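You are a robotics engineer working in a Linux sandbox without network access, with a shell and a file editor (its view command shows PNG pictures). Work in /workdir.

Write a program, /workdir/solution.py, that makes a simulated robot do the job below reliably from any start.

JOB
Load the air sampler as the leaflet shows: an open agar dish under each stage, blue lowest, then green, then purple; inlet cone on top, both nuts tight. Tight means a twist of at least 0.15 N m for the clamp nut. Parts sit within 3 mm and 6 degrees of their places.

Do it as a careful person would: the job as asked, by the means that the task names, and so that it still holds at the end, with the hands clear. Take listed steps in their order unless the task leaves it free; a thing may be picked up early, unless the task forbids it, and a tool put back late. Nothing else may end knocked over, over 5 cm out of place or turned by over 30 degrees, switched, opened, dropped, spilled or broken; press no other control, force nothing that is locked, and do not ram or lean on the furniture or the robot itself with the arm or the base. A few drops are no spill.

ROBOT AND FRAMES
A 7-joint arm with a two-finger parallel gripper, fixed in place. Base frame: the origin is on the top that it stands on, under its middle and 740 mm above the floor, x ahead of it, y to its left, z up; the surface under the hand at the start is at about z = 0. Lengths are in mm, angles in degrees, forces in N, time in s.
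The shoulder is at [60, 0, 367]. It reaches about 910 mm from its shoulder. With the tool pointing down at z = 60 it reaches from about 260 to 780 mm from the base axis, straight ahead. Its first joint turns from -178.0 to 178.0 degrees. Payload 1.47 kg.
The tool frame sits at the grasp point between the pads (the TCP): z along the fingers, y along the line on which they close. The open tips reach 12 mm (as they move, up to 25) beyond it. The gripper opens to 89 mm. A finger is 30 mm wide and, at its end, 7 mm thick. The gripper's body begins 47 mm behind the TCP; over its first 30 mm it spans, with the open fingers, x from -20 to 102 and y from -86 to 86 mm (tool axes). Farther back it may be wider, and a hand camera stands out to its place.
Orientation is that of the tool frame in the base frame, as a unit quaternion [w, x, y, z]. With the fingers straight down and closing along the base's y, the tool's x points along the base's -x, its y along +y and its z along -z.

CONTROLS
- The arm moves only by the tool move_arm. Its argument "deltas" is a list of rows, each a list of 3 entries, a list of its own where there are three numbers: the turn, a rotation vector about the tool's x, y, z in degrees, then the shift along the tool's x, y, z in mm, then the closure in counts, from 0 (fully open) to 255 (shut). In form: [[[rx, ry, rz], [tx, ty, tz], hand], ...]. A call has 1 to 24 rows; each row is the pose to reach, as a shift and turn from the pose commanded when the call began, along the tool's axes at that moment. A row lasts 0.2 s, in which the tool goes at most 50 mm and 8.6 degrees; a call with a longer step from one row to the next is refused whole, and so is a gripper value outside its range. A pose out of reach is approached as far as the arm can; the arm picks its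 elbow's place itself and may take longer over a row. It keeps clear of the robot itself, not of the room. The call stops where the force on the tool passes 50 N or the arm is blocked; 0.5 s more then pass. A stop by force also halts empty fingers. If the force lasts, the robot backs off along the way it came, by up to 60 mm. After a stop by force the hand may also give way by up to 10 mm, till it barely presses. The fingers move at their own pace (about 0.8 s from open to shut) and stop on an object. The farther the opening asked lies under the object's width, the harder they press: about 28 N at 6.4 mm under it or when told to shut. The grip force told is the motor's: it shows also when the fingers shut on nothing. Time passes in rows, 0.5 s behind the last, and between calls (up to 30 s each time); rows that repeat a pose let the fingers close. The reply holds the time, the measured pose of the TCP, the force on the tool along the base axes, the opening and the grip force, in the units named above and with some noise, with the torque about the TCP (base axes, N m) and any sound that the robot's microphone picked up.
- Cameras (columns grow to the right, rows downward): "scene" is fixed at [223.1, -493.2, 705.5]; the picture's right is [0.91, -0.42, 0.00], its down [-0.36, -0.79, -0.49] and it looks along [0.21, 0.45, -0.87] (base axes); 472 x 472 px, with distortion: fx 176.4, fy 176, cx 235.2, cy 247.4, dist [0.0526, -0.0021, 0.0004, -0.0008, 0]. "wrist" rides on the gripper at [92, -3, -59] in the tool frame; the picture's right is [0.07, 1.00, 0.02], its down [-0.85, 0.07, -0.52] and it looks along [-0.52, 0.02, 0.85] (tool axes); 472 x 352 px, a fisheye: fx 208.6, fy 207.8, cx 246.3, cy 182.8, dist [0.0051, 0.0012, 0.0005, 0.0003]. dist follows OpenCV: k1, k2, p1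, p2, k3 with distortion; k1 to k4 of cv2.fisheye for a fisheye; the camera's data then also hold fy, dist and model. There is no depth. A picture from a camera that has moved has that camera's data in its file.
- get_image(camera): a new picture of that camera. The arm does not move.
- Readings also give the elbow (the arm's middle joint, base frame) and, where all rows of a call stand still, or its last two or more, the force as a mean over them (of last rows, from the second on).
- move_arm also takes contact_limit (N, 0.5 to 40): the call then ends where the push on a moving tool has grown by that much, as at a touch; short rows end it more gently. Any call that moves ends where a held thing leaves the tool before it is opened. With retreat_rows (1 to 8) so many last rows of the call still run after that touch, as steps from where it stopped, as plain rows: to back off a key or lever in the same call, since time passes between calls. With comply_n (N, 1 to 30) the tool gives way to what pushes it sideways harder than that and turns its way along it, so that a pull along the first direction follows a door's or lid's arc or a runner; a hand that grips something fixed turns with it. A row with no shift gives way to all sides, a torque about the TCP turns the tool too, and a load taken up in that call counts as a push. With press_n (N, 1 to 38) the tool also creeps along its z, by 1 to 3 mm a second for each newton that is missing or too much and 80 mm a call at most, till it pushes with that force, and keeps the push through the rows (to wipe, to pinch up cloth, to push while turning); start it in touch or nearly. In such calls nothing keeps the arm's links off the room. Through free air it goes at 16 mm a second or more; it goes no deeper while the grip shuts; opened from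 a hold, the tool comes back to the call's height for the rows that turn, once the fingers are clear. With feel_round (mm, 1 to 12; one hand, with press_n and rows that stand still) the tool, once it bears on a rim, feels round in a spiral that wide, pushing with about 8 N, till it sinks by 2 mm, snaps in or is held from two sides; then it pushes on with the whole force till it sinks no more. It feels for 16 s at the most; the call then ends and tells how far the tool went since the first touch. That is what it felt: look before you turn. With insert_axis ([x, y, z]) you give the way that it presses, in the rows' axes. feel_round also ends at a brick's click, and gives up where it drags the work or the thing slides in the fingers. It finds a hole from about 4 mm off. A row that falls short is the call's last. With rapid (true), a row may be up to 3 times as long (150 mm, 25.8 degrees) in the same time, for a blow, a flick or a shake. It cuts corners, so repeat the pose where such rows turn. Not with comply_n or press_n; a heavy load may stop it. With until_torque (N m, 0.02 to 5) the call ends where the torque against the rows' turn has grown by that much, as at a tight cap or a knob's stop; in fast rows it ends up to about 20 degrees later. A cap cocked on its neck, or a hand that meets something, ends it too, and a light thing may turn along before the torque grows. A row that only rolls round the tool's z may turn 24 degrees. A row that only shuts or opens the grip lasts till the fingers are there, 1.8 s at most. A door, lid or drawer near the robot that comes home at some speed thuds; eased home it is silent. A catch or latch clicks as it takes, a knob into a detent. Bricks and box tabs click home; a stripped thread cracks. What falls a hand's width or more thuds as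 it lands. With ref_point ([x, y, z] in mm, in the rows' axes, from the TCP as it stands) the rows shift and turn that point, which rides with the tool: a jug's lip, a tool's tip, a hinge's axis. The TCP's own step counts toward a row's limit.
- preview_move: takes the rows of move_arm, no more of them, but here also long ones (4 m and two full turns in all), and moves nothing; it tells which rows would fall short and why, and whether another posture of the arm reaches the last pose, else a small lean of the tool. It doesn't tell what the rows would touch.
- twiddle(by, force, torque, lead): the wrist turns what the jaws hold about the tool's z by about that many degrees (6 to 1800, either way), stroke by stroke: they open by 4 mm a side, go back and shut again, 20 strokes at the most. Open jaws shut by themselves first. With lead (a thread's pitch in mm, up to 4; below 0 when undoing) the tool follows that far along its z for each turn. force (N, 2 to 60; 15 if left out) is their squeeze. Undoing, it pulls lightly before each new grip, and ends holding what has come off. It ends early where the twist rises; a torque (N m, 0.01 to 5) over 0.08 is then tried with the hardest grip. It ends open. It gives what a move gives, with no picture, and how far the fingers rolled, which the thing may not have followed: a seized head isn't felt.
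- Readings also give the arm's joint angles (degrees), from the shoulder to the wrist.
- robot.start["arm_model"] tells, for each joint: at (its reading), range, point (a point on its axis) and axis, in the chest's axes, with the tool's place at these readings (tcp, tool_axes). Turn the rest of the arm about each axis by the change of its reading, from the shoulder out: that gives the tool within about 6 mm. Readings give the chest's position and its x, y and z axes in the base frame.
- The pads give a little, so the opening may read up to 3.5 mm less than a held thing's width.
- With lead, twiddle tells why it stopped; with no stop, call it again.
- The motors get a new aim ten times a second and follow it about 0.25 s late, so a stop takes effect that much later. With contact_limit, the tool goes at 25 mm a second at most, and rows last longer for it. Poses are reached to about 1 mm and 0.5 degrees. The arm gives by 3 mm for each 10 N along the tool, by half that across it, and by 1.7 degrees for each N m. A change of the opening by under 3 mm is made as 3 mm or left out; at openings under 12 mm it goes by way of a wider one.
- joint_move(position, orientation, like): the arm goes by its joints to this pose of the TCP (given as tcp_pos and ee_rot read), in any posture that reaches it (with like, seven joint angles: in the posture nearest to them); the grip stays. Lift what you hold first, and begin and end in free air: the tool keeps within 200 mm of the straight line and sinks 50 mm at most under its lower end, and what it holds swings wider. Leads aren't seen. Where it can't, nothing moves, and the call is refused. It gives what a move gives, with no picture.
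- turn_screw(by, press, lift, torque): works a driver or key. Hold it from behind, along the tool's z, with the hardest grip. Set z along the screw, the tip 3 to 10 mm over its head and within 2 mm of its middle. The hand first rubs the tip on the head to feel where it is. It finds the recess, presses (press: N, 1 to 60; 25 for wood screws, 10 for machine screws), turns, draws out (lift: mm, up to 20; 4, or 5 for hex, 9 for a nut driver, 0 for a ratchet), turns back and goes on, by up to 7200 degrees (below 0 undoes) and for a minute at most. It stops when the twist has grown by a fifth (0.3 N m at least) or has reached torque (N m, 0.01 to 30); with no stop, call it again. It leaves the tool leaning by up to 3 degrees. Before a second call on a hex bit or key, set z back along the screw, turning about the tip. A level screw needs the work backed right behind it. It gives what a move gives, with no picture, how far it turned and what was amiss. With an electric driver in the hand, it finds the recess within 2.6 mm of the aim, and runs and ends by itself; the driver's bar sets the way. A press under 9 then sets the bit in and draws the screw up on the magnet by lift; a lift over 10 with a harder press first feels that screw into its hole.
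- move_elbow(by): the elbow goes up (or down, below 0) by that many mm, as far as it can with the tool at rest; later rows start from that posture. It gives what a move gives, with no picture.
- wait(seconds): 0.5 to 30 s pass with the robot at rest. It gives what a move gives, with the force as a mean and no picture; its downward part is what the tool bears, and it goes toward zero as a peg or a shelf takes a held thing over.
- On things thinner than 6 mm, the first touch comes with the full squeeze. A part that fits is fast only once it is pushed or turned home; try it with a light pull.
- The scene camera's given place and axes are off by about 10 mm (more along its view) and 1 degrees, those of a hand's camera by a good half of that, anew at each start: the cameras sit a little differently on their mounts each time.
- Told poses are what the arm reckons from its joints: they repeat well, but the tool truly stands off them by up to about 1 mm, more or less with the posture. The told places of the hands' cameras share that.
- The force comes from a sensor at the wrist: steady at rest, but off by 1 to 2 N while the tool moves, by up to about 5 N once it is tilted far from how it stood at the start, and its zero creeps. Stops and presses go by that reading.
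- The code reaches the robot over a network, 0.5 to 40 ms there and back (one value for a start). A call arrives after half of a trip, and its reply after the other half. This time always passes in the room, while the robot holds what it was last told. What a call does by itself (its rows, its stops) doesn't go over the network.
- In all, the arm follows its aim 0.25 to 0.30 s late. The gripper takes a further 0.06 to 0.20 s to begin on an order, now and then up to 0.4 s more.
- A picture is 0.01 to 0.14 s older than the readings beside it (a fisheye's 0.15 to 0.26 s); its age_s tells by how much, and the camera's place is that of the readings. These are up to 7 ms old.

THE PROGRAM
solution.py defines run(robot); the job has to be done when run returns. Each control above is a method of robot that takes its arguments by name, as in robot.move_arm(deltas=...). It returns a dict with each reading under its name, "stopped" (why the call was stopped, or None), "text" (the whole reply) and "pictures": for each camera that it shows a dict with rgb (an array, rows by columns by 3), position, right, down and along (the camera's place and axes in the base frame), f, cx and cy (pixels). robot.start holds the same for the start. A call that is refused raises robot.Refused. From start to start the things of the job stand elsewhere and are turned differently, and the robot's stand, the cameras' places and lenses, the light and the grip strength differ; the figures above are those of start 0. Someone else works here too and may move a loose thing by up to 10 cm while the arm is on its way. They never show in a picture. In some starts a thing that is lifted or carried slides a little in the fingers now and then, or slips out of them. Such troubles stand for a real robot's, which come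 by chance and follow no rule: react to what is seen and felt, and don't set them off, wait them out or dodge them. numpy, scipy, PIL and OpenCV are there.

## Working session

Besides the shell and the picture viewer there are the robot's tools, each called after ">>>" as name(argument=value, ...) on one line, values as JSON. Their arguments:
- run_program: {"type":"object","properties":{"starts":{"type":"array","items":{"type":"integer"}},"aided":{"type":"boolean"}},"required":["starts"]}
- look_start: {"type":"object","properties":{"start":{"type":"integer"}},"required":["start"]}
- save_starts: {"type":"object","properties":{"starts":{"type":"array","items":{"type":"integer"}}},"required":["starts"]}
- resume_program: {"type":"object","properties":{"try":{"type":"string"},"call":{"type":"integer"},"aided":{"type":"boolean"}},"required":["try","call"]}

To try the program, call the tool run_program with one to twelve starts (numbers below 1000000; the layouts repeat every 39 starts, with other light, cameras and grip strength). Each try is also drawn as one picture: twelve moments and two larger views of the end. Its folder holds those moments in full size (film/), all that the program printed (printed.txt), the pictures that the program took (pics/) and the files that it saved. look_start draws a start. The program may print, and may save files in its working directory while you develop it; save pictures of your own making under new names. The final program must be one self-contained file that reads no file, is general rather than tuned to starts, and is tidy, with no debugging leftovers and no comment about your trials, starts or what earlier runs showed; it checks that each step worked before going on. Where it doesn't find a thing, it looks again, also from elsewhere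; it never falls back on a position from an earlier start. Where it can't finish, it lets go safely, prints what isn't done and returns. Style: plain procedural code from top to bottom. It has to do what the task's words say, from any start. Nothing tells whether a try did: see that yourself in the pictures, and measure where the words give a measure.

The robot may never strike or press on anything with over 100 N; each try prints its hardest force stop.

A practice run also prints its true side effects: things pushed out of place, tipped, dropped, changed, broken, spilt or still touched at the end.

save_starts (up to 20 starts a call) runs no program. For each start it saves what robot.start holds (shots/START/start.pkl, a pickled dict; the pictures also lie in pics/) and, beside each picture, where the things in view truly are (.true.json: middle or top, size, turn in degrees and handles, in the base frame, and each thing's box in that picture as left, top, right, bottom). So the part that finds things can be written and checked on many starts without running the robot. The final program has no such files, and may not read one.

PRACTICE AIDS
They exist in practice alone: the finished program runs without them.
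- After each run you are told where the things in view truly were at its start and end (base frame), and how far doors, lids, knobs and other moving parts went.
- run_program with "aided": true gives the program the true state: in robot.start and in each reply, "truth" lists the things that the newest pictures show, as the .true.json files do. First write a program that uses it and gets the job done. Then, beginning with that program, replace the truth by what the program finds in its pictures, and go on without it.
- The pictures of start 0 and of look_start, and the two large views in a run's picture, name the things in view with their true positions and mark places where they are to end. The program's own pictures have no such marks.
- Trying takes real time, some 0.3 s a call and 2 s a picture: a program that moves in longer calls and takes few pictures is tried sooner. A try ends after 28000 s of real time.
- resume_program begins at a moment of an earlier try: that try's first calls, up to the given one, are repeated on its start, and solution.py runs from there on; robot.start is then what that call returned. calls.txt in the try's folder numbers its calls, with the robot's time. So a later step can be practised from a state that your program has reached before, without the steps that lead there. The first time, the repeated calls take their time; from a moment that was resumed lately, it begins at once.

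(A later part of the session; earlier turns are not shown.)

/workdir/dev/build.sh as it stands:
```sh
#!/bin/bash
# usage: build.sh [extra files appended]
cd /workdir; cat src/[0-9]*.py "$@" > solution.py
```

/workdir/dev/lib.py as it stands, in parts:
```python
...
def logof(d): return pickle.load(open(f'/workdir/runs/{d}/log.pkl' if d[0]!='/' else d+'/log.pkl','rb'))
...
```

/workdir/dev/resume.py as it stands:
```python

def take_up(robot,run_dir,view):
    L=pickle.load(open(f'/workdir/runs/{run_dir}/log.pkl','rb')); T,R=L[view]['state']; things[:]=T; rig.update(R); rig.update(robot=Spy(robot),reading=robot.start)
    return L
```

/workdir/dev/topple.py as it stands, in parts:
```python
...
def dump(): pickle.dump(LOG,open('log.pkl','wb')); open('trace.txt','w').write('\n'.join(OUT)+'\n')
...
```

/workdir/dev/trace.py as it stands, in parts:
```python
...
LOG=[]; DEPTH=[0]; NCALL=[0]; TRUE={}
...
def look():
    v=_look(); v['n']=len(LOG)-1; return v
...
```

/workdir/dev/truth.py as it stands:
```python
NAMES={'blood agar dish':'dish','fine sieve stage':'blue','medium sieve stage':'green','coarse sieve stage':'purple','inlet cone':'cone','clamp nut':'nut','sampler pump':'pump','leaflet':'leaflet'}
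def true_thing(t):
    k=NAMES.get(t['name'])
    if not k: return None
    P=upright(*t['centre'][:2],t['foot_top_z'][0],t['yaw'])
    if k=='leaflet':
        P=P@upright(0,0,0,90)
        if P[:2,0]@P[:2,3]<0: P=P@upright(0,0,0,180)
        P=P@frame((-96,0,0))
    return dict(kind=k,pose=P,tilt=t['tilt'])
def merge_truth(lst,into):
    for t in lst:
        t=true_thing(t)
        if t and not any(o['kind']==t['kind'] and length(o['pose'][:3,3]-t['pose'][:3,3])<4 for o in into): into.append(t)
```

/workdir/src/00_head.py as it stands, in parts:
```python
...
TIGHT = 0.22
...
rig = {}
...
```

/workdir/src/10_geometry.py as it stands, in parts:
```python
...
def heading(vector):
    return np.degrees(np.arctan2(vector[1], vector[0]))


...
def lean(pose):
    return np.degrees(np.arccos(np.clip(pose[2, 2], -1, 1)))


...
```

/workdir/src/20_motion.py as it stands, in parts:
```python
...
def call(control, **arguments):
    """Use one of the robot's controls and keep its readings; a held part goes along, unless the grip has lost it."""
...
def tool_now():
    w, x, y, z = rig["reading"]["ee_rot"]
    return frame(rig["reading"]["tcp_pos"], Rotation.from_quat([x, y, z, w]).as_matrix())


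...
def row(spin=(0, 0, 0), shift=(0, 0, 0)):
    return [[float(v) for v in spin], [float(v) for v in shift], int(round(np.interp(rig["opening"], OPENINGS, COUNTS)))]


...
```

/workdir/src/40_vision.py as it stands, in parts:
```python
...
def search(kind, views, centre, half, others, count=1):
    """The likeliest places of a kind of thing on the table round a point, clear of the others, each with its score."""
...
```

```bash
cd /workdir/dev && python3 summ.py 025 3 | cut -c1-420
```

```text
025_start1 T di:1, bl:1,1, di:1, gr:1,1, di:1, pu:P0,1, co:1, nu:1,s!Fr!r!1, nu:TFr!r!r!TFTFr!r!r!TFr!r!r!TFTFr!r!r!TFr!r!r!TFr!r!r!TFr!r!r!TFr!r!r!TFTFr!r!r!TFr!r!r!TFr!r!r!T t1517.0
      340 480.3 ! twiddle heard: thud | fingers rolled: 220.0 | strokes: 2 | stopped: the grip shut on nothing [284.6, 217.1, 182.6] op 0.0 g 22.5
      449 757.4 !TRUE TILT clamp nut [-148.0, 163.0, 5.0] 90
      452 760.6 !TRUE TILT clamp nut [-148.0, 163.0, 5.0] 90
025_start2 T di:1, bl:0,1, di:5,s!Fr!r!r!9X,12X,14X,i!PF7X,12X,16X,i!PF8X,11X,16X,i!PF7X,12X,15X,i!PF9X,12X,16X,i!PF9X,12X,14X,i!PF7X,12X,16X,i!PF8X,12X,14X,i!PF9X,10X,14X,i!PF9X,12X,14X,i!PF9X,12X,16X,i!PF7X,12X,14X,i!PF7X,11X,16X,i!PF9X,12X,14X,i!P t3040.0
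025_start3 T di:1, bl:0,1, di:g!p!P1, gr:1,1, di:1, pu:0,1, co:1, nu:1, nu:3, 0.66/0.22 0.54/0.22 0.03/0.22 t896.9
025_start4 T di:1, bl:0,1, di:1, gr:0,1, di:1, pu:PFg!p!F0,1, co:1, nu:g!p!1, nu:1, 0.67/0.22 0.48/0.22 0.03/0.22 t942.7
      237 334.7 ! move_arm stopped in row 11: the held thing left the tool; the commanded pose is now the measured one [308.7, -168.6, 46.9] op 49.7 g 0.0
      264 373.8 ! move_arm stopped in row 6: the held thing left the tool; the commanded pose is now the measured one [294.7, -176.1, 101.3] op 51.6 g 0.1
025_start5 T di:g!p!1, bl:P0,1, di:2, gr:i!F0,1, di:1, pu:Pi!F0,10X,0,16X,0,24X,i!PF0,10X,0,16X,0,24X,i!PF0,10X,0,2, co:1, nu:1, nu:5X,2, 0.64/0.22 0.42/0.22 0.00/0.22 t1841.1
      208 295.4 ! joint_move stopped: the held thing left the tool; the commanded pose is now the measured one [340.9, -177.0, 127.8] op 49.3 g 0.1
      343 477.5 ! joint_move stopped: the held thing left the tool; the commanded pose is now the measured one [347.2, 120.7, 116.8] op 51.7 g 0.1
025_start10 T di:1, bl:0,1, di:1, gr:P0,1, di:1, pu:0,2, co:1, nu:1, nu:1, 0.66/0.22 0.51/0.22 0.00/0.22 t883.3
      3 1.7 !REFUSED joint_move it found no way there; nothing moved
025_start23 T di:1, bl:0,1, di:1, gr:0,1, di:g!p!1, pu:0,3, co:1, nu:1, nu:1, 0.69/0.22 0.49/0.22 0.13/0.22 0.12/0.22 0.10/0.22 0.12/0.22 t930.9
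025_start34 T di:2X, bl:g!p!0,2, di:1, gr:0,1, di:g!p!F1, pu:0,1, co:1, nu:1, nu:3, 0.62/0.22 0.44/0.22 0.00/0.22 t914.3
      75 115.7 ! move_arm heard: thud | stopped in row 9: the held thing left the tool; the commanded pose is now the measured one [348.2, 63.1, 159.8] op 44.0 g 0.0
      213 316.1 ! move_arm stopped in row 5: the held thing left the tool; the commanded pose is now the measured one [162.3, 327.6, 90.4] op 44.0 g 0.0
025_start35 T di:1, bl:0,1, di:1, gr:0,1, di:g!p!F1, pu:P0,1, co:g!p!F1, nu:1, nu:g!p!P1, 0.62/0.22 0.41/0.22 0.00/0.22 t967.3
      195 282.3 ! move_arm stopped in row 5: the held thing left the tool; the commanded pose is now the measured one [477.4, 414.3, 87.5] op 43.2 g 0.1
      313 438.3 ! move_arm stopped in row 6: the held thing left the tool; the commanded pose is now the measured one [462.4, -208.1, 122.5] op 17.6 g 0.6
      402 674.3 ! move_arm the forearm leant on something, up to 6 N [812.2, 308.3, 32.9] op 43.6 g 0.1
025_start36 T di:1, bl:0,2, di:g!p!1, gr:1,1, di:1, pu:P0,1, co:1, nu:1, nu:1, 0.59/0.22 0.45/0.22 0.00/0.22 t887.7
025_start37 T di:1, bl:0,1, di:1, gr:0,1, di:g!p!1, pu:0,1, co:1, nu:1, nu:1, 0.63/0.22 0.61/0.22 0.03/0.22 t853.9
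025_start38 T di:1, bl:P0,1, di:1, gr:0,1, di:1, pu:0,1, co:1, nu:1, nu:1, 0.65/0.22 0.42/0.22 0.00/0.22 t900.9
```

```bash
cd /workdir/dev && cat tr.py pics.py lib.py; tail -40 ../runs/025_start23/trace.txt | cut -c1-300
```

```text
import sys,re
# tr.py run from to : compact trace between call numbers
a,b=int(sys.argv[2]),int(sys.argv[3]); pk=[]
for l in open(f'/workdir/runs/{sys.argv[1]}/trace.txt'):
    w=l.split()
    if not a<=int(w[0])<=b: continue
    s=' '.join(w[2:]).replace('[ ','[').replace(' ]',']')
    if s.startswith('lower()'):
        if 'STOP' in s: pk.append(re.sub(r'lower\(\) -> (\S+)\d of (\S+) miss(\[.*?\]).*',r'\1\3',s))
        continue
    if re.match(r'recognise.*-> True',s) and len(sys.argv)<5 or re.match(r'carry\(\) -> \[|park ->|pick\(|insert\(|load ->',s): continue
    if pk: print('      pecks',' '.join(pk)); pk=[]
    s=re.sub(r'@\[.*?l[\d.]+(?=[,)])','',s); s=re.sub(r' M\[.*?\]','',s); s=re.sub(r'(feel_down.*\)) off.*',r'\1',s)
    print(w[0],s[:170])
from lib import *
# pics.py run n1 n2 ... : whole pictures; nH = crop of held with outline, nP = pump outline, nS = last seated
L=logof(sys.argv[1]); ims=[]
for a in sys.argv[2:]:
    v=restore(L[int(a.rstrip('HPSh'))])
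    if a[-1] in 'PS' or a[-1] in 'Hh' and rig['held']:
        t=rig['held'] if a[-1] in 'Hh' else loose('pump')[0] if a[-1]=='P' else max((t for t in things if 'seat' in t),key=lambda t:t['seat'][2,3])
        ims.append(crop(v,placed(t['pose'],visible_edges(v,t)[:,:3]),420,label=a+' '+v['tag'],draw=a[-1]!='h'))
    else:
        im=np.ascontiguousarray(v['raw'][...,::-1]); cv2.putText(im,a+' '+v['tag'],(3,14),0,.5,(0,255,255)); ims.append(im)
mont(ims,min(4,len(ims)))
from scipy.optimize import least_squares
import glob,json,time,pickle,sys,os
for f in sorted(glob.glob('/workdir/src/[0-9]*.py'))+['/workdir/dev/truth.py']: exec(compile(open(f).read(),f,'exec'))
np.set_printoptions(suppress=True,precision=2,linewidth=190)
cv2.setNumThreads(1)
def mont(ims,w,out='/workdir/dev/v.png'):
    h=max(i.shape[0] for i in ims); W=max(i.shape[1] for i in ims)
    ims=[cv2.copyMakeBorder(i,0,h-i.shape[0],0,W-i.shape[1],cv2.BORDER_CONSTANT) for i in ims]
    while len(ims)%w: ims.append(ims[0]*0)
    cv2.imwrite(out,np.vstack([np.hstack(ims[i:i+w]) for i in range(0,len(ims),w)]))
def runs(pat='0*'):
    return sorted([d for d in glob.glob(f'/workdir/runs/{pat}') if os.path.exists(d+'/log.pkl')],key=lambda d:int(d.split('start')[1]))
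def load(d):
    rig.update(mount=frame(),table=-5,held=None); things.clear()
    L=pickle.load(open(d+'/log.pkl','rb')); T=[]; V=[]
    for l in L:
        if l['tag']=='survey' : merge_truth(l['truth'],T)
        else: merge_truth([t for t in l['truth'] if t['name']=='leaflet'],T)
        v=make_view(l['pic'],l['tool'],l['opening']); v.update(tag=l['tag'],raw=l['pic']['rgb'],truth=l['truth'],log=l); V.append(v)
    return V,T
def bgr(v,g=1): return np.ascontiguousarray(np.clip(255*(v['rgb'][...,::-1]*.55)**g,0,255).astype(np.uint8))
def vec(T): return np.r_[T[:3,3],Rotation.from_matrix(T[:3,:3]).as_rotvec(degrees=True)]
def crop(v,P,size=360,pad=10,draw=True,label='',g=.8):
    u=pixels(v,P); c=(u.max(0)+u.min(0))/2; h=(u.max(0)-u.min(0)).max()/2+pad; s=size/2/h
    im=cv2.warpAffine(bgr(v,g),np.array([[s,0,size/2-s*c[0]],[0,s,size/2-s*c[1]]]),(size,size),flags=cv2.INTER_CUBIC)
    if draw:
        for p in u: cv2.circle(im,tuple(int(round(a)) for a in size/2+s*(p-c)),1,(0,255,255),-1)
    cv2.putText(im,label,(3,14),0,.45,(0,0,255)); return im
def err(t,T):
    c=[o for o in T if o['kind']==t['kind']]
    if not c: return np.zeros(3)*np.nan
    o=min(c,key=lambda o:length((o['pose']-t['pose'])[:2,3]))
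    return np.r_[(t['pose']-o['pose'])[:2,3],0 if t['kind'] in('dish','nut') else wrap(2*(heading(t['pose'][:3,0])-heading(o['pose'][:3,0])))/2]
def refcal(d,V,dz=2.3):
    M,z=pickle.load(open(d+'/ref.pkl','rb')); v=V[0]
    rig['mount']=np.linalg.inv(v['told'])@moved(v['told']@M,-v['tool'][:3,2]*dz); rig['table']=z+dz
def logof(d): return pickle.load(open(f'/workdir/runs/{d}/log.pkl' if d[0]!='/' else d+'/log.pkl','rb'))
def restore(l):
    T,R=pickle.loads(pickle.dumps(l['state'])); things[:]=T; rig.update(R)
    v=make_view(l['pic'],l['tool'],l['opening']); v.update(tag=l['tag'],truth=l['truth'],raw=l['pic']['rgb']); return v
def true_of(t,v):
    c=[x for x in map(true_thing,v['truth'] or []) if x and x['kind']==t['kind']]
    return min(c,key=lambda x:length((x['pose']-t['pose'])[:3,3])) if c else None
 354  630.0       lower() -> 0.81 of -3 miss[-0.1 -0. ] F[0.3, -0.2, -0.9] M[-0.03, 0.09, 0.02] g18.7 STOP
 354  630.0     feel_down() -> True (6, -3, 3.0, 5) off[-0.07, 0.0] [-0.07, -0.03]
 356  631.0     seated(nut@[ 416.4 -177.1  142.8] y4.8 l0.4, [-50.   0. 150.] y-25.0 l0.0, view69) -> True off[-0.   0.1  0.6  0.8 -0.3 -0.4] like0.62 ERR[ 0.5 -1.1  0. ] yaw0.0 tilt0
 356  631.0   insert -> True 
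 357  631.0     ! twiddle fingers rolled: 1090.0 | strokes: 7 [417.0, -176.2, 174.0] op 39.3 g 0.1
 358  694.1     ! twiddle fingers rolled: 890.0 | strokes: 6 [415.9, -176.1, 170.7] op 38.3 g 0.2
 358  754.7   screw(5.50) -> ['5.50', '0'] 
 362  757.9   seated(nut@[ 416.5 -177.1  136.5] y5.1 l0.0, [-50.    0.  144.5] y-25.0 l0.0, view70) -> True off[-0.2  0.8  0.2 -0.3 -0.1  0.1] like0.79 ERR[ 0.5 -1.1  0.5] yaw0.0 tilt0
 362  757.9 load -> True 
 362  757.9 tighten(nut@[ 416.5 -177.1  136.5] y5.1 l0.0)
 367  765.8   pump_in_place(view71) -> True off[0.16, 0.09, -0.28] like0.86 ERR[-0.2 -0.8  0. ] yaw-0.1 tilt0
 369  769.5     ! twiddle fingers rolled: 249.0 | strokes: 4 | stopped: the twist at the wrist rose to the torque asked for [416.0, -176.4, 168.0] op 40.3 g 0.0
 369  796.0   screw(9) -> ['0.69', '0.22'] 
 371  798.2 tighten -> ['0.69', '0.22'] 
 371  798.2 tighten(nut@[ 503.  -126.9  136.5] y10.1 l0.0)
 376  803.4   pump_in_place(view72) -> True off[0.49, 0.11, -0.16] like0.84 ERR[ 0.1 -0.7  0. ] yaw-0.0 tilt0
 378  807.0     ! twiddle fingers rolled: 176.0 | strokes: 3 | stopped: the twist at the wrist rose to the torque asked for [502.4, -127.5, 169.5] op 40.3 g 0.0
 378  824.5   screw(9) -> ['0.49', '0.22'] 
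 380  827.5 tighten -> ['0.49', '0.22'] 
 380  827.5 tighten(nut@[ 416.5 -177.1  136.5] y5.1 l0.0)
 385  834.7   pump_in_place(view73) -> True off[0.08, 0.34, -0.23] like0.86 ERR[-0.4 -0.7  0. ] yaw-0.1 tilt0
 387  838.4     ! twiddle fingers rolled: 46.0 | strokes: 2 | stopped: the twist at the wrist rose to the torque asked for [415.8, -176.6, 169.5] op 40.3 g 0.1
 387  852.3   screw(9) -> ['0.13', '0.22'] 
 389  854.5 tighten -> ['0.13', '0.22'] 
 389  854.5 tighten(nut@[ 503.  -126.9  136.5] y10.1 l0.0)
 394  858.9   pump_in_place(view74) -> True off[0.02, 0.3, -0.2] like0.85 ERR[-0.4 -0.7  0. ] yaw-0.1 tilt0
 396  862.6     ! twiddle fingers rolled: 44.0 | strokes: 2 | stopped: the twist at the wrist rose to the torque asked for [502.8, -126.9, 169.4] op 40.3 g 0.0
 396  877.1   screw(9) -> ['0.12', '0.22'] 
 398  879.3 tighten -> ['0.12', '0.22'] 
 398  879.3 tighten(nut@[ 416.5 -177.1  136.5] y5.1 l0.0)
 403  883.5   pump_in_place(view75) -> True off[0.17, 0.58, -0.18] like0.87 ERR[-0.4 -0.4  0. ] yaw-0.0 tilt0
 405  887.2     ! twiddle fingers rolled: 37.0 | strokes: 2 | stopped: the twist at the wrist rose to the torque asked for [416.3, -176.1, 169.0] op 40.3 g 0.1
 405  901.7   screw(9) -> ['0.10', '0.22'] 
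 407  903.9 tighten -> ['0.10', '0.22'] 
 407  903.9 tighten(nut@[ 503.  -126.9  136.5] y10.1 l0.0)
 412  908.2   pump_in_place(view76) -> True off[0.26, 0.26, -0.18] like0.85 ERR[-0.2 -0.6  0. ] yaw-0.0 tilt0
 414  911.8     ! twiddle fingers rolled: 44.0 | strokes: 2 | stopped: the twist at the wrist rose to the torque asked for [502.9, -126.4, 169.2] op 40.3 g 0.0
 414  926.5   screw(9) -> ['0.12', '0.22'] 
 416  928.7 tighten -> ['0.12', '0.22'] 
 417  930.9 END cpu 79 pictures 77
```

```bash
cd /workdir/dev && python3 tr.py 025_start1 305 460 | head -70
```

```text
      pecks 0.3[-0. -0.1]
308 feel_down() -> True (22, -3, 3, 5)
310 seated(cone, [0. 0. 134.] y-0.0 l0.0, view59) -> True off[-0.2 -0.4 0.3 -0.2 -0.3 -0.] like0.75 ERR[-1.1 0.8 -0.] yaw-0.1 tilt0
310 insert -> True
315 seated(cone, [0. 0. 134.] y-0.0 l0.0, view60) -> True off[-0.1 -0.2 -0.2 -0.1 -0.1 -0.2] like0.70 ERR[-1.1 0.8 -0.] yaw-0.1 tilt0
315 load(nut, 50, 156, 150)
315 grasps(nut) -> [36]
328 grip(nut) -> True op26.8 F[0.8, 0.3, -0.8] g19.3
328 pick -> way cost25 lean180 direct=True
330 see_in_hand(view63) -> True [0.3 0.2 32.4] swing[0.1 0.3] like0.60 ERR[-0.9 0.6 1.2] yaw0.0 tilt0
334 see_in_hand(view64) -> True [0.5 0.3 32.8] swing[-1. 0.2] like0.58 ERR[-0.3 0.9 0.8] yaw0.0 tilt0
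334 pump_in_place(view64) -> True off[0.1, -0.73, 0.38] like0.68 ERR[0.5 1.1 0.] yaw0.3 tilt0
      pecks 0.6[-0.1 0.1]
337 feel_down() -> True (6, -3, 3.0, 5)
339 seated(nut, [50. 0. 150.] y-85.0 l0.0, view65) -> True off[-0.2 0.1 0.5 0.8 -0.2 0.1] like0.55 ERR[0.3 0.6 -0.] yaw0.0 tilt0
339 insert -> True
340 ! twiddle heard: thud | fingers rolled: 220.0 | strokes: 2 | stopped: the grip shut on nothing [284.6, 217.1, 182.6] op 0.0 g 22.5
340 screw(5.50) -> ['0.61', '0.00']
344 seated(nut, [50. 0. 149.4] y-85.0 l0.0, view66) -> False off[0.6 -0. -0. 0.1 -0.6 0.] like0.05 ERR[60.3 -330.4 149.4] yaw0.0 tilt0
357 measure_pump() -> True pump@[306.3 170.2 -6.] y107.3 l0.0 ERR[0.3 1.2 1.] yaw0.3 tilt0 mount[-0.76, 3.74, -1.29, -0.37, -0.04, 0.04] table-6.0
357 find_again(nut)
372 see_how_it_lies(nut, [3]) -> 0.18 [228.9 167.1 -0.] y-71.9 l45.0 ERR[-2.1 -380.9 7.] yaw-0.0 tilt0
375 recognise(nut, view75) -> False [228.9 167.1 -0.] y-71.9 l45.0 like0.00 ERR[-2.1 -380.9 7.] yaw-0.0 tilt0
378 recognise(nut, view76) -> False [228.9 167.1 -0.] y-71.9 l45.0 like-0.01
378 find_again -> None
378 grasps(nut) -> [36]
391 grip(nut) -> True op26.8 F[1.3, 0.5, -0.7] g16.9
391 pick -> way cost23 lean180 direct=True
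393 see_in_hand(view79) -> True [0.1 0.1 33.1] swing[0.1 -0.] like0.60 ERR[-1.5 0.5 0.5] yaw0.0 tilt0
397 see_in_hand(view80) -> True [0.6 0.2 33.] swing[-1.9 0.] like0.57 ERR[-0.4 0.4 1.3] yaw0.0 tilt0
397 pump_in_place(view80) -> True off[-0.99, 1.02, -0.02] like0.69 ERR[-0.4 -0. 1.] yaw0.3 tilt0
      pecks -0.1[-0.2 -0.5]
400 feel_down() -> True (6, -3, 3.0, 5)
402 seated(nut, [50. 0. 150.] y-90.0 l0.0, view81) -> True off[-0.3 0.1 -0.5 0.7 -0.5 -0.] like0.51 ERR[0.5 1. 1.] yaw0.0 tilt0
402 insert -> True
403 ! twiddle fingers rolled: 1120.0 | strokes: 7 [290.6, 217.7, 172.3] op 40.5 g 0.0
404 ! twiddle fingers rolled: 860.0 | strokes: 6 [291.3, 217.4, 169.8] op 38.5 g 0.0
404 screw(5.50) -> ['5.50', '0']
408 seated(nut, [50. 0. 144.5] y-90.0 l0.0, view82) -> True off[-0.5 0.1 -0.2 -0.8 0. 0.] like0.82 ERR[0.5 1. 1.5] yaw0.0 tilt0
408 load(nut, -50, 156, 150)
443 take_stock([11]) -> None pump[306 170]0.71 leaflet[412 182]0.67 blue[306 170]1.05 green[306 170]0.94 purple[306 170]0.74 cone[306 170]1.14 dish[306 170]1.40 dish[306 170]
443 find_again(nut)
449 !TRUE TILT clamp nut [-148.0, 163.0, 5.0] 90
449 recognise(nut, view94) -> False [-191. 764. -6.] y0.0 l0.0 like-0.07 ERR[-43. 601. 6.] yaw-0.0 tilt90
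452 !TRUE TILT clamp nut [-148.0, 163.0, 5.0] 90
452 recognise(nut, view95) -> False [-191. 764. -6.] y0.0 l0.0 like-0.06 ERR[-43. 601. 6.] yaw-0.0 tilt90
455 !TRUE TILT clamp nut [-148.0, 163.0, 5.0] 90
455 recognise(nut, view96) -> False [-191. 764. -6.] y0.0 l0.0 like-0.13 ERR[-43. 601. 6.] yaw-0.0 tilt90
455 find_again -> None
```

```bash
cd /workdir/dev && python3 tr.py 025_start2 120 260 | head -40; python3 - <<'E'
from lib import *
L=logof('025_start23')
for i in range(70,77): print(i,[(t['centre'],t['yaw']) for t in L[i]['truth'] if 'nut' in t['name']])
E
```

```text
129 grip(dish) -> True op49.9 F[-0.2, 0.4, 0.0] g27.2
129 pick -> way cost29 lean180 direct=True
131 see_in_hand(view29) -> True [0.1 0. 28.] swing[-0.9 0.2] like0.87 ERR[-0.7 -1.3 -0.1] yaw-0.0 tilt0
136 see_in_hand(view30) -> True [2. 0.2 25.7] swing[-1.3 0.2] like0.58 ERR[-0.5 -1.4 2.6] yaw-0.0 tilt1
136 pump_in_place(view30) -> True off[-0.44, -0.63, 0.14] like0.76 ERR[-0.1 -1.2 0.6] yaw0.2 tilt0
      pecks 2.6[0.7 -0.4] 4.1[0.1 0.4] 2.3[0.3 -1.6] 2.1[-1.2 -1.3] 1.8[-0.1 0.1]
151 feel_down() -> True (4, -3, 2.0, 5)
153 seated(dish, [0. 0. 82.] y-170.0 l0.0, view31) -> True off[0.7 0.3 1.7 0.4 -0.8 0.2] like0.62 ERR[-0.4 -1.5 0.5] yaw-0.0 tilt0
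153 insert -> True
158 seated(dish, [0. 0. 82.] y-170.0 l0.0, view32) -> False off[2.2 2.9 -0.5 -0.6 1.8 0.] like0.61 ERR[-0.4 -1.5 0.5] yaw-0.0 tilt0
171 measure_pump() -> True pump@[319.7 -302. -8.5] y54.0 l0.0 ERR[-0.3 -0. 0.5] yaw-0.0 tilt0 mount[-2.53, 3.22, -12.03, 0.35, 0.32, 0.24] table-8.5
171 find_again(dish)
175 recognise(dish, view37) -> False [319.6 -302.5 -8.5] y-115.9 l0.0 like0.00 ERR[-1.4 -0.5 -57.5] yaw-0.0 tilt0
178 recognise(dish, view38) -> False [319.6 -302.5 -8.5] y-115.9 l0.0 like0.00 ERR[-1.4 -0.5 -57.5] yaw-0.0 tilt0
181 recognise(dish, view39) -> False [319.6 -302.5 -8.5] y-115.9 l0.0 like0.00 ERR[-1.4 -0.5 -57.5] yaw-0.0 tilt0
181 find_again -> None
181 grasps(dish) -> [36]
195 grip(dish) -> True op48.7 F[0.0, 0.4, 0.4] g18.9
195 pick -> way cost25 lean180 direct=True
197 see_in_hand(view42) -> True [-0.3 0.3 29.2] swing[-0.6 0.4] like0.89 ERR[-1.4 -0.1 0.4] yaw0.0 tilt1
202 see_in_hand(view43) -> True [-0.3 0.2 28.7] swing[-0.9 0.4] like0.50 ERR[-0.6 0.6 -0.] yaw0.0 tilt0
202 pump_in_place(view43) -> True off[-0.42, 0.08, -0.22] like0.76 ERR[-0.6 -0.3 0.5] yaw-0.2 tilt0
      pecks 12.7[-0. 0.6] 12.7[0.9 -0.2] 12.7[0.6 -0.] 12.5[0.3 0.3] 12.5[0.5 0.2] 12.7[-0.4 -1.3] 12.8[-0.6 0.8] 12.6[0.8 -0.8] 12.7[0.7 1.6]
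220 feel_down() -> False (4, -3, 2.0, 5)
223 see_in_hand(view44) -> True [1.4 0.2 26.8] swing[-1.2 0.4] like0.59 ERR[-1. -0.5 1.7] yaw0.0 tilt0
223 pump_in_place(view44) -> True off[-0.47, 0.31, -0.38] like0.74 ERR[-0.8 -0.2 0.5] yaw-0.4 tilt0
      pecks 14.3[-0. -0.3] 14.3[0.2 -0.5] 14.3[0.5 -1.] 14.3[0.4 -0.9] 14.3[0.5 -1.1] 14.4[-0.4 1.2] 14.4[-0.6 -0.] 14.3[0.6 -0.1] 14.4[-0.7 -1.4] 14.6[0.6 0.9] 14.5[1.4 -2.9] 14.3[-0.7 2.2]
247 feel_down() -> False (4, -3, 2.0, 8)
250 see_in_hand(view45) -> True [1.5 0.2 26.8] swing[-1.9 0.4] like0.62 ERR[-0.6 -1.4 1.9] yaw0.0 tilt0
250 pump_in_place(view45) -> True off[-0.59, 0.11, -0.44] like0.76 ERR[-0.7 -0.5 0.5] yaw-0.4 tilt0
70 [([503.0, -126.0, 145.0], -58.0), ([416.0, -176.0, 145.0], -8.0)]
71 [([503.0, -126.0, 145.0], -58.0), ([416.0, -176.0, 145.0], -8.0)]
72 [([503.0, -126.0, 145.0], -56.0), ([416.0, -176.0, 144.0], 108.0)]
73 [([503.0, -126.0, 144.0], 115.0), ([416.0, -176.0, 144.0], 108.0)]
74 [([503.0, -126.0, 144.0], 115.0), ([416.0, -176.0, 144.0], 108.0)]
75 [([503.0, -126.0, 144.0], 110.0), ([416.0, -176.0, 144.0], 108.0)]
76 [([503.0, -126.0, 144.0], 110.0), ([416.0, -176.0, 144.0], 108.0)]
```

```bash
cd /workdir/dev && ls ../runs/025_start1/; sed -n 336,343p ../runs/025_start1/calls.txt | cut -c1-400; python3 - <<'E'
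from lib import *
L=logof('025_start1')
for i in (64,65,66,80,81,82): print(i,L[i]['q'],L[i]['tool'][:3,3],[(t['centre'],t['yaw'],t['tilt']) for t in L[i]['truth'] if 'nut' in t['name']])
E
python3 pics.py 025_start1 64 65 66 94
```

```text
calls.txt
film
film.png
log.pkl
pics
printed.txt
solution.py
trace.txt
336 475.9 s move_arm
337 479.3 s move_arm
338 480.3 s wait
339 480.3 s get_image
340 501.6 s twiddle
341 502.7 s move_arm
342 503.7 s move_arm
343 504.7 s wait
64 [ 45.1 -17.4  -2.1 157.7  -0.8  39.6 -37.9] [291.3 217.4 201.6] [([292.0, 217.0, 177.0], -4.0, 0)]
65 [ 44.8 -12.6  -1.2 158.5  -1.9  34.5 -36.7] [290.7 217.8 176.5] [([291.0, 217.0, 151.0], -3.0, 0)]
66 [ 37.2 -22.2   7.6 156.2   2.6  46.5   0.7] [283.9 216.3 227.3] [([231.0, 548.0, 1.0], -67.0, 0)]
80 [ 43.5 -17.5  -0.3 157.5   0.1  40.1 -44.1] [291.4 217.8 203.3] [([292.0, 218.0, 178.0], -57.0, 0)]
81 [ 42.9 -11.9   1.2 157.5  -2.2  35.9 -41.4] [291.  218.2 176.9] [([291.0, 217.0, 151.0], -58.0, 0)]
82 [ 11.4 -23.5  32.8 153.5  15.6  49.6 124.2] [290.9 217.4 229.1] [([291.0, 217.0, 146.0], 109.0, 0)]
```

View /workdir/dev/v.png

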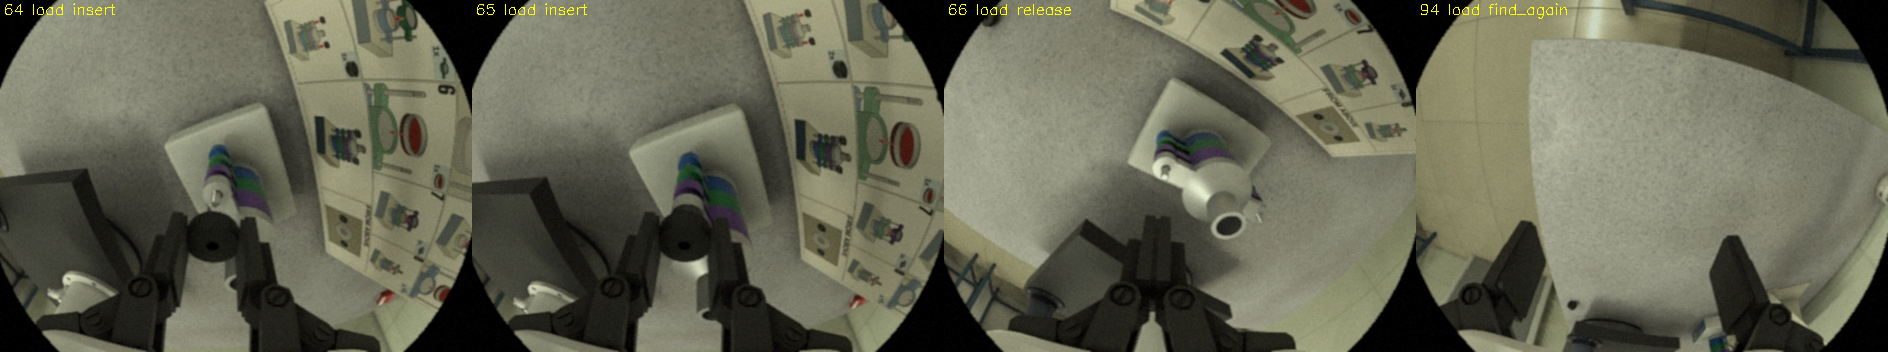

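```bash
cd /workdir && cat > dev/e8.py <<'E'

def run(robot):
    take_up(robot,'025_start1',65)
    def st(tag):
        r=rig['reading']; look(); print(tag,r['tcp_pos'],np.round(lean(tool_now()),1),r['joint angles'],r['wrist_force'],r['opening'],r.get('fingers rolled'),r['stopped'],[(t['centre'],t['yaw'],t['tilt']) for t in LOG[-1]['truth'] if 'nut' in t['name']])
    print(robot.start['text'])
    st('begin'); rig['held']=None
    for k in range(4):
        r=call('twiddle',by=170,lead=1,torque=TIGHT); rig['opening']=r['opening']
        if k==0: print(r['text'])
        st(k)
        if r['stopped']: break
    pickle.dump(LOG,open('log.pkl','wb'))
E
dev/build.sh dev/truth.py dev/trace.py dev/resume.py dev/e8.py; grep -h "twiddle fingers" runs/0{1[4-9],25}*/trace.txt | grep -v stopped | sed 's/.*rolled: //' | cut -d'[' -f1 | sort | uniq -c | sort -k1nr | head -40
```

```text
     47 900.0 | strokes: 6 
     13 1080.0 | strokes: 7 
     13 890.0 | strokes: 6 
     10 1090.0 | strokes: 7 
      8 1100.0 | strokes: 7 
      8 40.0 | strokes: 1 
      8 880.0 | strokes: 6 
      7 1040.0 | strokes: 7 
      7 1110.0 | strokes: 7 
      7 1130.0 | strokes: 7 
      7 850.0 | strokes: 6 
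      7 870.0 | strokes: 6 
      6 1050.0 | strokes: 7 
      6 1070.0 | strokes: 7 
      5 1060.0 | strokes: 7 
      5 1140.0 | strokes: 7 
      5 30.0 | strokes: 1 
      5 50.0 | strokes: 1 
      5 840.0 | strokes: 6 
      4 1020.0 | strokes: 7 
      4 1030.0 | strokes: 7 
      4 60.0 | strokes: 1 
      3 1000.0 | strokes: 7 
      3 1150.0 | strokes: 7 
      3 830.0 | strokes: 6 
      3 860.0 | strokes: 6 
      2 1010.0 | strokes: 7 
      2 1120.0 | strokes: 7 
      2 1160.0 | strokes: 7 
      2 20.0 | strokes: 1 
      2 70.0 | strokes: 2 
      2 80.0 | strokes: 2 
      2 820.0 | strokes: 6 
      2 910.0 | strokes: 6 
      1 100.0 | strokes: 2 
      1 1011.0 | strokes: 8 
      1 1021.0 | strokes: 6 
      1 1170.0 | strokes: 7 
      1 120.0 | strokes: 2 
      1 220.0 | strokes: 3 
```

>>> resume_program(try="025_start1", call=339, aided=true)

```text
start 1: the program ran to its end; ended at 555 s after 14 calls; force stops 0; side effects: none; picture: runs/026_start1/film.png
truly, at the start (base frame, mm): blood agar dish middle [300.0, 347.0, -1.0], turned 119.0 degrees; fine sieve stage middle [394.0, -23.0, 5.0], turned -62.0 degrees; blood agar dish middle [85.0, 550.0, -1.0], turned 132.0 degrees; medium sieve stage middle [191.0, -289.0, 5.0], turned -118.0 degrees; blood agar dish middle [238.0, 423.0, -1.0], turned 70.0 degrees; coarse sieve stage middle [174.0, -5.0, 5.0], turned -59.0 degrees; inlet cone middle [373.0, -223.0, 18.0], turned -71.0 degrees; clamp nut middle [231.0, 548.0, 1.0], turned -67.0 degrees; clamp nut middle [331.0, 535.0, 1.0], turned -22.0 degrees; sampler pump middle [306.0, 169.0, 71.0], turned -73.0 degrees; leaflet middle [504.0, 211.0, 125.0], turned -73.0 degrees
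truly, at the end (base frame, mm): fine sieve stage middle [305.0, 170.0, 67.0], turned 107.0 degrees; medium sieve stage middle [306.0, 169.0, 91.0], turned 107.0 degrees; coarse sieve stage middle [306.0, 170.0, 115.0], turned 107.0 degrees; inlet cone middle [306.0, 169.0, 152.0], turned -73.0 degrees; clamp nut middle [231.0, 548.0, 1.0], turned -67.0 degrees; clamp nut middle [291.0, 217.0, 150.0], turned 54.0 degrees; sampler pump middle [306.0, 169.0, 71.0], turned -73.0 degrees; leaflet middle [504.0, 211.0, 125.0], turned -73.0 degrees
taken
begin [291.0, 217.8, 176.6] 179.0 [44.8, -12.6, -1.2, 158.5, -1.9, 34.5, -36.7] [0.4, 1.7, -1.7] 26.8 None None [([291.0, 217.0, 151.0], -3.0, 0)]
time: 489.8
tcp_pos: [290.4, 215.4, 180.7]
ee_rot: [0.005, 0.719, -0.695, 0.009]
wrist_force: [0.9, 0.3, -0.4]
mean force: [1.15, 1.24, -0.57]
moment: [-0.06, 0.13, 0.0]
opening: 40.7
grasp_force: 0.0
joint angles: [14.1, -15.7, 31.5, 158.4, 12.0, 36.4, 122.8]
elbow: [18.0, 18.1, 660.9]
chest position: [0.1, 0.1, 366.9]
chest axes: [[1.0, 0.0, 0.0], [0.0, 1.0, 0.0], [0.0, 0.0, 1.0]]
fingers rolled: 170.0
strokes: 2
0 [290.4, 215.4, 180.7] 178.8 [14.1, -15.7, 31.5, 158.4, 12.0, 36.4, 122.8] [0.9, 0.3, -0.4] 40.7 170.0 None [([231.0, 548.0, 1.0], -67.0, 0), ([291.0, 217.0, 151.0], -156.0, 0)]
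1 [290.5, 217.7, 180.6] 179.1 [5.0, -17.1, 41.2, 157.8, 17.6, 37.2, 168.7] [0.8, 0.3, -0.5] 38.5 170.0 None [([231.0, 548.0, 1.0], -67.0, 0), ([291.0, 217.0, 151.0], 33.0, 0)]
2 [290.9, 217.3, 179.5] 179.1 [5.2, -16.5, 40.6, 157.6, 17.6, 37.4, 158.6] [1.0, 0.5, -0.5] 40.5 170.0 None [([231.0, 548.0, 1.0], -67.0, 0), ([291.0, 217.0, 150.0], -136.0, 0)]
3 [291.2, 217.4, 179.4] 178.8 [5.8, -16.0, 39.8, 157.3, 17.1, 37.6, 148.6] [1.1, 0.4, -0.6] 39.6 170.0 None [([231.0, 548.0, 1.0], -67.0, 0), ([291.0, 217.0, 150.0], 54.0, 0)]
```

```bash
cd /workdir && cat > dev/e8.py <<'E'

def run(robot):
    take_up(robot,'025_start1',65)
    def st(tag):
        r=rig['reading']; look(); print(tag,r['tcp_pos'],np.round(lean(tool_now()),1),r['joint angles'],r['wrist_force'],r['opening'],r.get('fingers rolled'),r['stopped'],[(t['centre'],t['yaw'],t['tilt']) for t in LOG[-1]['truth'] if 'nut' in t['name']])
    rig['held']=None
    r=call('twiddle',by=1800,lead=1,torque=TIGHT); rig['opening']=r['opening']
    st(0)
E
dev/build.sh dev/truth.py dev/trace.py dev/resume.py dev/e8.py; cat runs/026_start1/calls.txt | tail -16; ls runs/026_start1/film
```

```text
338 480.3 s wait
339 480.3 s get_image
340 481.4 s wait
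341 481.4 s get_image
342 489.8 s twiddle
343 490.8 s wait
344 490.8 s get_image
345 506.5 s twiddle
346 507.5 s wait
347 507.5 s get_image
348 530.2 s twiddle
349 531.2 s wait
350 531.2 s get_image
351 554.0 s twiddle
352 555.0 s wait
353 555.0 s get_image
00_0s.png
01_23s.png
02_72s.png
03_92s.png
04_120s.png
05_151s.png
06_190s.png
07_239s.png
08_301s.png
09_354s.png
10_446s.png
11_555s.png
```

>>> resume_program(try="025_start1", call=339, aided=true)

```text
start 1: the program ran to its end; ended at 503 s after 3 calls; force stops 0; side effects: none; picture: runs/027_start1/film.png
truly, at the start (base frame, mm): blood agar dish middle [300.0, 347.0, -1.0], turned 119.0 degrees; fine sieve stage middle [394.0, -23.0, 5.0], turned -62.0 degrees; blood agar dish middle [85.0, 550.0, -1.0], turned 132.0 degrees; medium sieve stage middle [191.0, -289.0, 5.0], turned -118.0 degrees; blood agar dish middle [238.0, 423.0, -1.0], turned 70.0 degrees; coarse sieve stage middle [174.0, -5.0, 5.0], turned -59.0 degrees; inlet cone middle [373.0, -223.0, 18.0], turned -71.0 degrees; clamp nut middle [231.0, 548.0, 1.0], turned -67.0 degrees; clamp nut middle [331.0, 535.0, 1.0], turned -22.0 degrees; sampler pump middle [306.0, 169.0, 71.0], turned -73.0 degrees; leaflet middle [504.0, 211.0, 125.0], turned -73.0 degrees
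truly, at the end (base frame, mm): fine sieve stage middle [306.0, 170.0, 67.0], turned 107.0 degrees; medium sieve stage middle [307.0, 169.0, 91.0], turned 107.0 degrees; coarse sieve stage middle [306.0, 170.0, 115.0], turned 107.0 degrees; inlet cone middle [306.0, 169.0, 152.0], turned -73.0 degrees; clamp nut middle [231.0, 548.0, 1.0], turned -67.0 degrees; clamp nut middle [262.0, 199.0, 49.0], turned 51.0 degrees; sampler pump middle [306.0, 169.0, 71.0], turned -73.0 degrees; leaflet middle [504.0, 211.0, 125.0], turned -73.0 degrees
0 [284.6, 215.5, 182.5] 178.8 [36.9, -15.0, 7.9, 159.3, 1.7, 36.2, 1.2] [1.1, 0.6, -0.3] 0.0 220.0 the grip shut on nothing [([231.0, 548.0, 1.0], -67.0, 0), ([262.0, 199.0, 49.0], 51.0, 180)]
```

```bash
cd /workdir && cat > dev/e8.py <<'E'

def run(robot):
    take_up(robot,'025_start1',65)
    def st(tag):
        r=rig['reading']; look(); print(tag,r['time'],r['tcp_pos'],np.round(lean(tool_now()),1),round(heading(tool_now()[:3,0])),np.round(r['joint angles']),r['wrist_force'],r['opening'],r.get('fingers rolled'),r.get('strokes'),r['stopped'],[(t['centre'],t['yaw'],t['tilt']) for t in LOG[-1]['truth'] if 'nut' in t['name'] and t['centre'][2]>20])
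    rig['held']=None
    st('begin')
    for by in (20,40,60):
        r=call('twiddle',by=by,lead=1,torque=TIGHT); rig['opening']=r['opening']
        st(by)
E
dev/build.sh dev/truth.py dev/trace.py dev/resume.py dev/e8.py; cd dev; python3 - <<'E'
import glob,re,numpy as np
R=[]
for f in sorted(glob.glob('../runs/0[12]*/trace.txt')):
    L=open(f).read().split('\n')
    for i,l in enumerate(L):
        if 'twiddle' in l and 'insert -> True' in L[i-1]:
            m=re.search(r'nut@\[\s*(\S+)\s+(\S+)\s+([\d.]+)',L[i-2]); h=[re.search(r'-> True \[\s*(\S+)\s+(\S+)\s+([\d.]+)',x) for x in L[:i] if 'see_in_hand' in x][-1]
            t=re.search(r'rolled: (\S+) \| strokes: (\d+).*\[(.*), (.*), (.*)\]',l)
            if m and h and t:
                p=np.array(m.groups(),float); q=np.array(t.groups()[2:],float); d=q-p; d[2]+=-float(h[3])+float(t[1])/360
                R.append((f.split('/')[2],float(t[1]),int(t[2]),d.round(1),round(np.hypot(p[0]-60,p[1]))))
print(len(R)); z=np.array([r[3][2] for r in R]); print(np.percentile(z,[0,5,25,50,75,95,100]))
for r in sorted(R,key=lambda r:-abs(r[3][2]))[:12]: print(r)
E
```

```text
90
[-1.8 -1.5 -0.8 -0.3  0.1  0.6  6.7]
('025_start1', 220.0, 2, array([-6.7, -0.6,  6.7]), 318)
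('015_start9', 1150.0, 7, array([-0.6,  0.4, -1.8]), 314)
('018_start20', 1060.0, 7, array([ 0.1,  0.1, -1.6]), 262)
('018_start34', 1050.0, 7, array([ 0.4,  0.2, -1.6]), 299)
('015_start17', 1060.0, 7, array([-0.2,  0.1, -1.5]), 247)
('017_start21', 1070.0, 7, array([ 0.3, -1. , -1.5]), 301)
('025_start1', 1120.0, 7, array([-0.5,  0.2, -1.5]), 317)
('015_start10', 1080.0, 7, array([ 0.2, -0.6, -1.4]), 446)
('015_start15', 1150.0, 7, array([-0.7, -0.3, -1.4]), 296)
('017_start15', 1040.0, 7, array([-0.7, -0.1, -1.3]), 298)
('017_start6', 1030.0, 7, array([ 0.5,  0.5, -1.2]), 350)
('018_start25', 1040.0, 7, array([-0.3,  0.8, -1.2]), 276)
```

>>> resume_program(try="025_start1", call=339, aided=true)

```text
start 1: the program ran to its end; ended at 502 s after 11 calls; force stops 0; side effects: none; picture: runs/028_start1/film.png
truly, at the start (base frame, mm): blood agar dish middle [300.0, 347.0, -1.0], turned 119.0 degrees; fine sieve stage middle [394.0, -23.0, 5.0], turned -62.0 degrees; blood agar dish middle [85.0, 550.0, -1.0], turned 132.0 degrees; medium sieve stage middle [191.0, -289.0, 5.0], turned -118.0 degrees; blood agar dish middle [238.0, 423.0, -1.0], turned 70.0 degrees; coarse sieve stage middle [174.0, -5.0, 5.0], turned -59.0 degrees; inlet cone middle [373.0, -223.0, 18.0], turned -71.0 degrees; clamp nut middle [231.0, 548.0, 1.0], turned -67.0 degrees; clamp nut middle [331.0, 535.0, 1.0], turned -22.0 degrees; sampler pump middle [306.0, 169.0, 71.0], turned -73.0 degrees; leaflet middle [504.0, 211.0, 125.0], turned -73.0 degrees
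truly, at the end (base frame, mm): fine sieve stage middle [305.0, 170.0, 67.0], turned 107.0 degrees; medium sieve stage middle [307.0, 169.0, 91.0], turned 107.0 degrees; coarse sieve stage middle [306.0, 170.0, 115.0], turned 107.0 degrees; inlet cone middle [306.0, 169.0, 152.0], turned -73.0 degrees; clamp nut middle [231.0, 548.0, 1.0], turned -67.0 degrees; clamp nut middle [291.0, 217.0, 151.0], turned -123.0 degrees; sampler pump middle [306.0, 169.0, 71.0], turned -73.0 degrees; leaflet middle [504.0, 211.0, 125.0], turned -73.0 degrees
begin 480.3 [290.8, 217.9, 176.7] 179.0 82 [ 45. -13.  -1. 158.  -2.  34. -37.] [0.4, 1.7, -1.7] 26.8 None None None [([291.0, 217.0, 151.0], -3.0, 0)]
20 486.3 [290.9, 217.6, 176.7] 178.9 62 [ 42. -12.   2. 158.  -1.  35. -18.] [0.9, 0.1, -0.4] 40.7 20.0 1 None [([291.0, 217.0, 151.0], -23.0, 0)]
40 493.1 [290.8, 217.1, 177.0] 179.0 22 [ 37. -13.   8. 158.   1.  35.  21.] [0.9, 0.4, -0.5] 40.7 40.0 1 None [([291.0, 217.0, 151.0], -63.0, 0)]
60 500.6 [290.6, 218.2, 176.9] 178.9 -38 [ 25. -13.  20. 158.   6.  35.  77.] [1.0, 0.5, -0.3] 40.7 60.0 1 None [([291.0, 217.0, 151.0], -123.0, 0)]
```

```bash
cd /workdir && cat > dev/e8.py <<'E'

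def run(robot):
    take_up(robot,'025_start1',65)
    def st(tag):
        r=rig['reading']; look(); print(tag,r['time'],r['tcp_pos'],np.round(lean(tool_now()),1),round(heading(tool_now()[:3,0])),np.round(r['joint angles']),r['wrist_force'],r['moment'],r['opening'],r.get('fingers rolled'),r.get('strokes'),r['stopped'],[(t['centre'],t['yaw'],t['tilt']) for t in LOG[-1]['truth'] if 'nut' in t['name'] and t['centre'][2]>20])
    rig['held']=None
    st('begin')
    for by in (100,20,20,20,20,20):
        n=by//20
        call('move_arm',deltas=[row((0,0,20*k),(0,0,k/18)) for k in range(1,n+1)]); st(by)
    for by in (360,):
        r=call('twiddle',by=by,lead=1,torque=TIGHT); rig['opening']=r['opening']
        st(by)
E
dev/build.sh dev/truth.py dev/trace.py dev/resume.py dev/e8.py
```

```text
(no output)
```

>>> resume_program(try="025_start1", call=339, aided=true)

```text
start 1: the program ran to its end; ended at 522 s after 23 calls; force stops 0; side effects: none; picture: runs/029_start1/film.png
truly, at the start (base frame, mm): blood agar dish middle [300.0, 347.0, -1.0], turned 119.0 degrees; fine sieve stage middle [394.0, -23.0, 5.0], turned -62.0 degrees; blood agar dish middle [85.0, 550.0, -1.0], turned 132.0 degrees; medium sieve stage middle [191.0, -289.0, 5.0], turned -118.0 degrees; blood agar dish middle [238.0, 423.0, -1.0], turned 70.0 degrees; coarse sieve stage middle [174.0, -5.0, 5.0], turned -59.0 degrees; inlet cone middle [373.0, -223.0, 18.0], turned -71.0 degrees; clamp nut middle [231.0, 548.0, 1.0], turned -67.0 degrees; clamp nut middle [331.0, 535.0, 1.0], turned -22.0 degrees; sampler pump middle [306.0, 169.0, 71.0], turned -73.0 degrees; leaflet middle [504.0, 211.0, 125.0], turned -73.0 degrees
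truly, at the end (base frame, mm): fine sieve stage middle [305.0, 170.0, 67.0], turned 107.0 degrees; medium sieve stage middle [307.0, 169.0, 91.0], turned 107.0 degrees; coarse sieve stage middle [306.0, 170.0, 115.0], turned 107.0 degrees; inlet cone middle [306.0, 169.0, 152.0], turned -73.0 degrees; clamp nut middle [231.0, 548.0, 1.0], turned -67.0 degrees; clamp nut middle [291.0, 217.0, 150.0], turned 161.0 degrees; sampler pump middle [306.0, 169.0, 71.0], turned -73.0 degrees; leaflet middle [504.0, 211.0, 125.0], turned -73.0 degrees
begin 480.3 [290.8, 217.9, 176.7] 179.0 82 [ 45. -13.  -1. 158.  -2.  34. -37.] [0.4, 1.7, -1.7] [-0.04, 0.17, 0.02] 26.8 None None None [([291.0, 217.0, 151.0], -3.0, 0)]
100 482.9 [290.7, 218.1, 176.3] 178.8 -18 [ 31. -13.  14. 158.   3.  34.  60.] [0.6, 0.5, -0.1] [-0.08, 0.19, 0.0] 26.8 None None None [([291.0, 217.0, 151.0], -103.0, 0)]
20 484.9 [290.7, 218.0, 176.2] 179.0 -38 [ 28. -13.  16. 158.   5.  35.  78.] [0.8, 2.4, -0.7] [-0.14, 0.21, 0.0] 26.8 None None None [([291.0, 217.0, 151.0], -123.0, 0)]
20 486.8 [290.8, 218.1, 176.2] 178.8 -58 [ 26. -13.  20. 158.   6.  35.  98.] [1.8, 0.9, -0.7] [-0.06, 0.19, 0.03] 26.8 None None None [([291.0, 217.0, 151.0], -142.0, 0)]
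20 488.5 [290.8, 218.1, 176.1] 178.7 -78 [ 22. -13.  23. 158.   7.  35. 117.] [1.1, 1.3, -0.4] [-0.12, 0.3, -0.01] 26.8 None None None [([291.0, 217.0, 151.0], -163.0, 0)]
20 490.3 [290.8, 217.9, 176.0] 179.1 -98 [ 20. -14.  26. 158.   9.  35. 135.] [0.8, 2.9, -0.9] [-0.02, 0.26, 0.01] 26.8 None None None [([291.0, 217.0, 151.0], 178.0, 0)]
20 492.2 [290.8, 218.0, 175.9] 178.9 -118 [ 17. -14.  29. 158.  10.  35. 155.] [1.4, 0.3, -0.2] [-0.05, 0.17, 0.0] 26.8 None None None [([291.0, 217.0, 151.0], 158.0, 0)]
360 520.7 [290.8, 218.0, 174.1] 178.8 -118 [ 11. -14.  35. 158.  13.  36. 152.] [1.0, 0.2, -0.5] [-0.05, 0.15, 0.0] 40.5 360.0 3 None [([291.0, 217.0, 150.0], 161.0, 0)]
```

```bash
cd /workdir && cat > dev/e8.py <<'E'

def run(robot):
    take_up(robot,'025_start1',65)
    def st(tag):
        r=rig['reading']; look(); print(tag,r['time'],r['tcp_pos'],np.round(lean(tool_now()),1),round(heading(tool_now()[:3,0])),np.round(r['joint angles']),r['wrist_force'],r['moment'],r['opening'],r.get('fingers rolled'),r.get('strokes'),r['stopped'],[(t['centre'],t['yaw'],t['tilt']) for t in LOG[-1]['truth'] if 'nut' in t['name'] and t['centre'][2]>20])
    rig['held']=None
    call('twiddle',by=150,lead=1,torque=TIGHT); st(150)
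E
dev/build.sh dev/truth.py dev/trace.py dev/resume.py dev/e8.py
```

```text
(no output)
```

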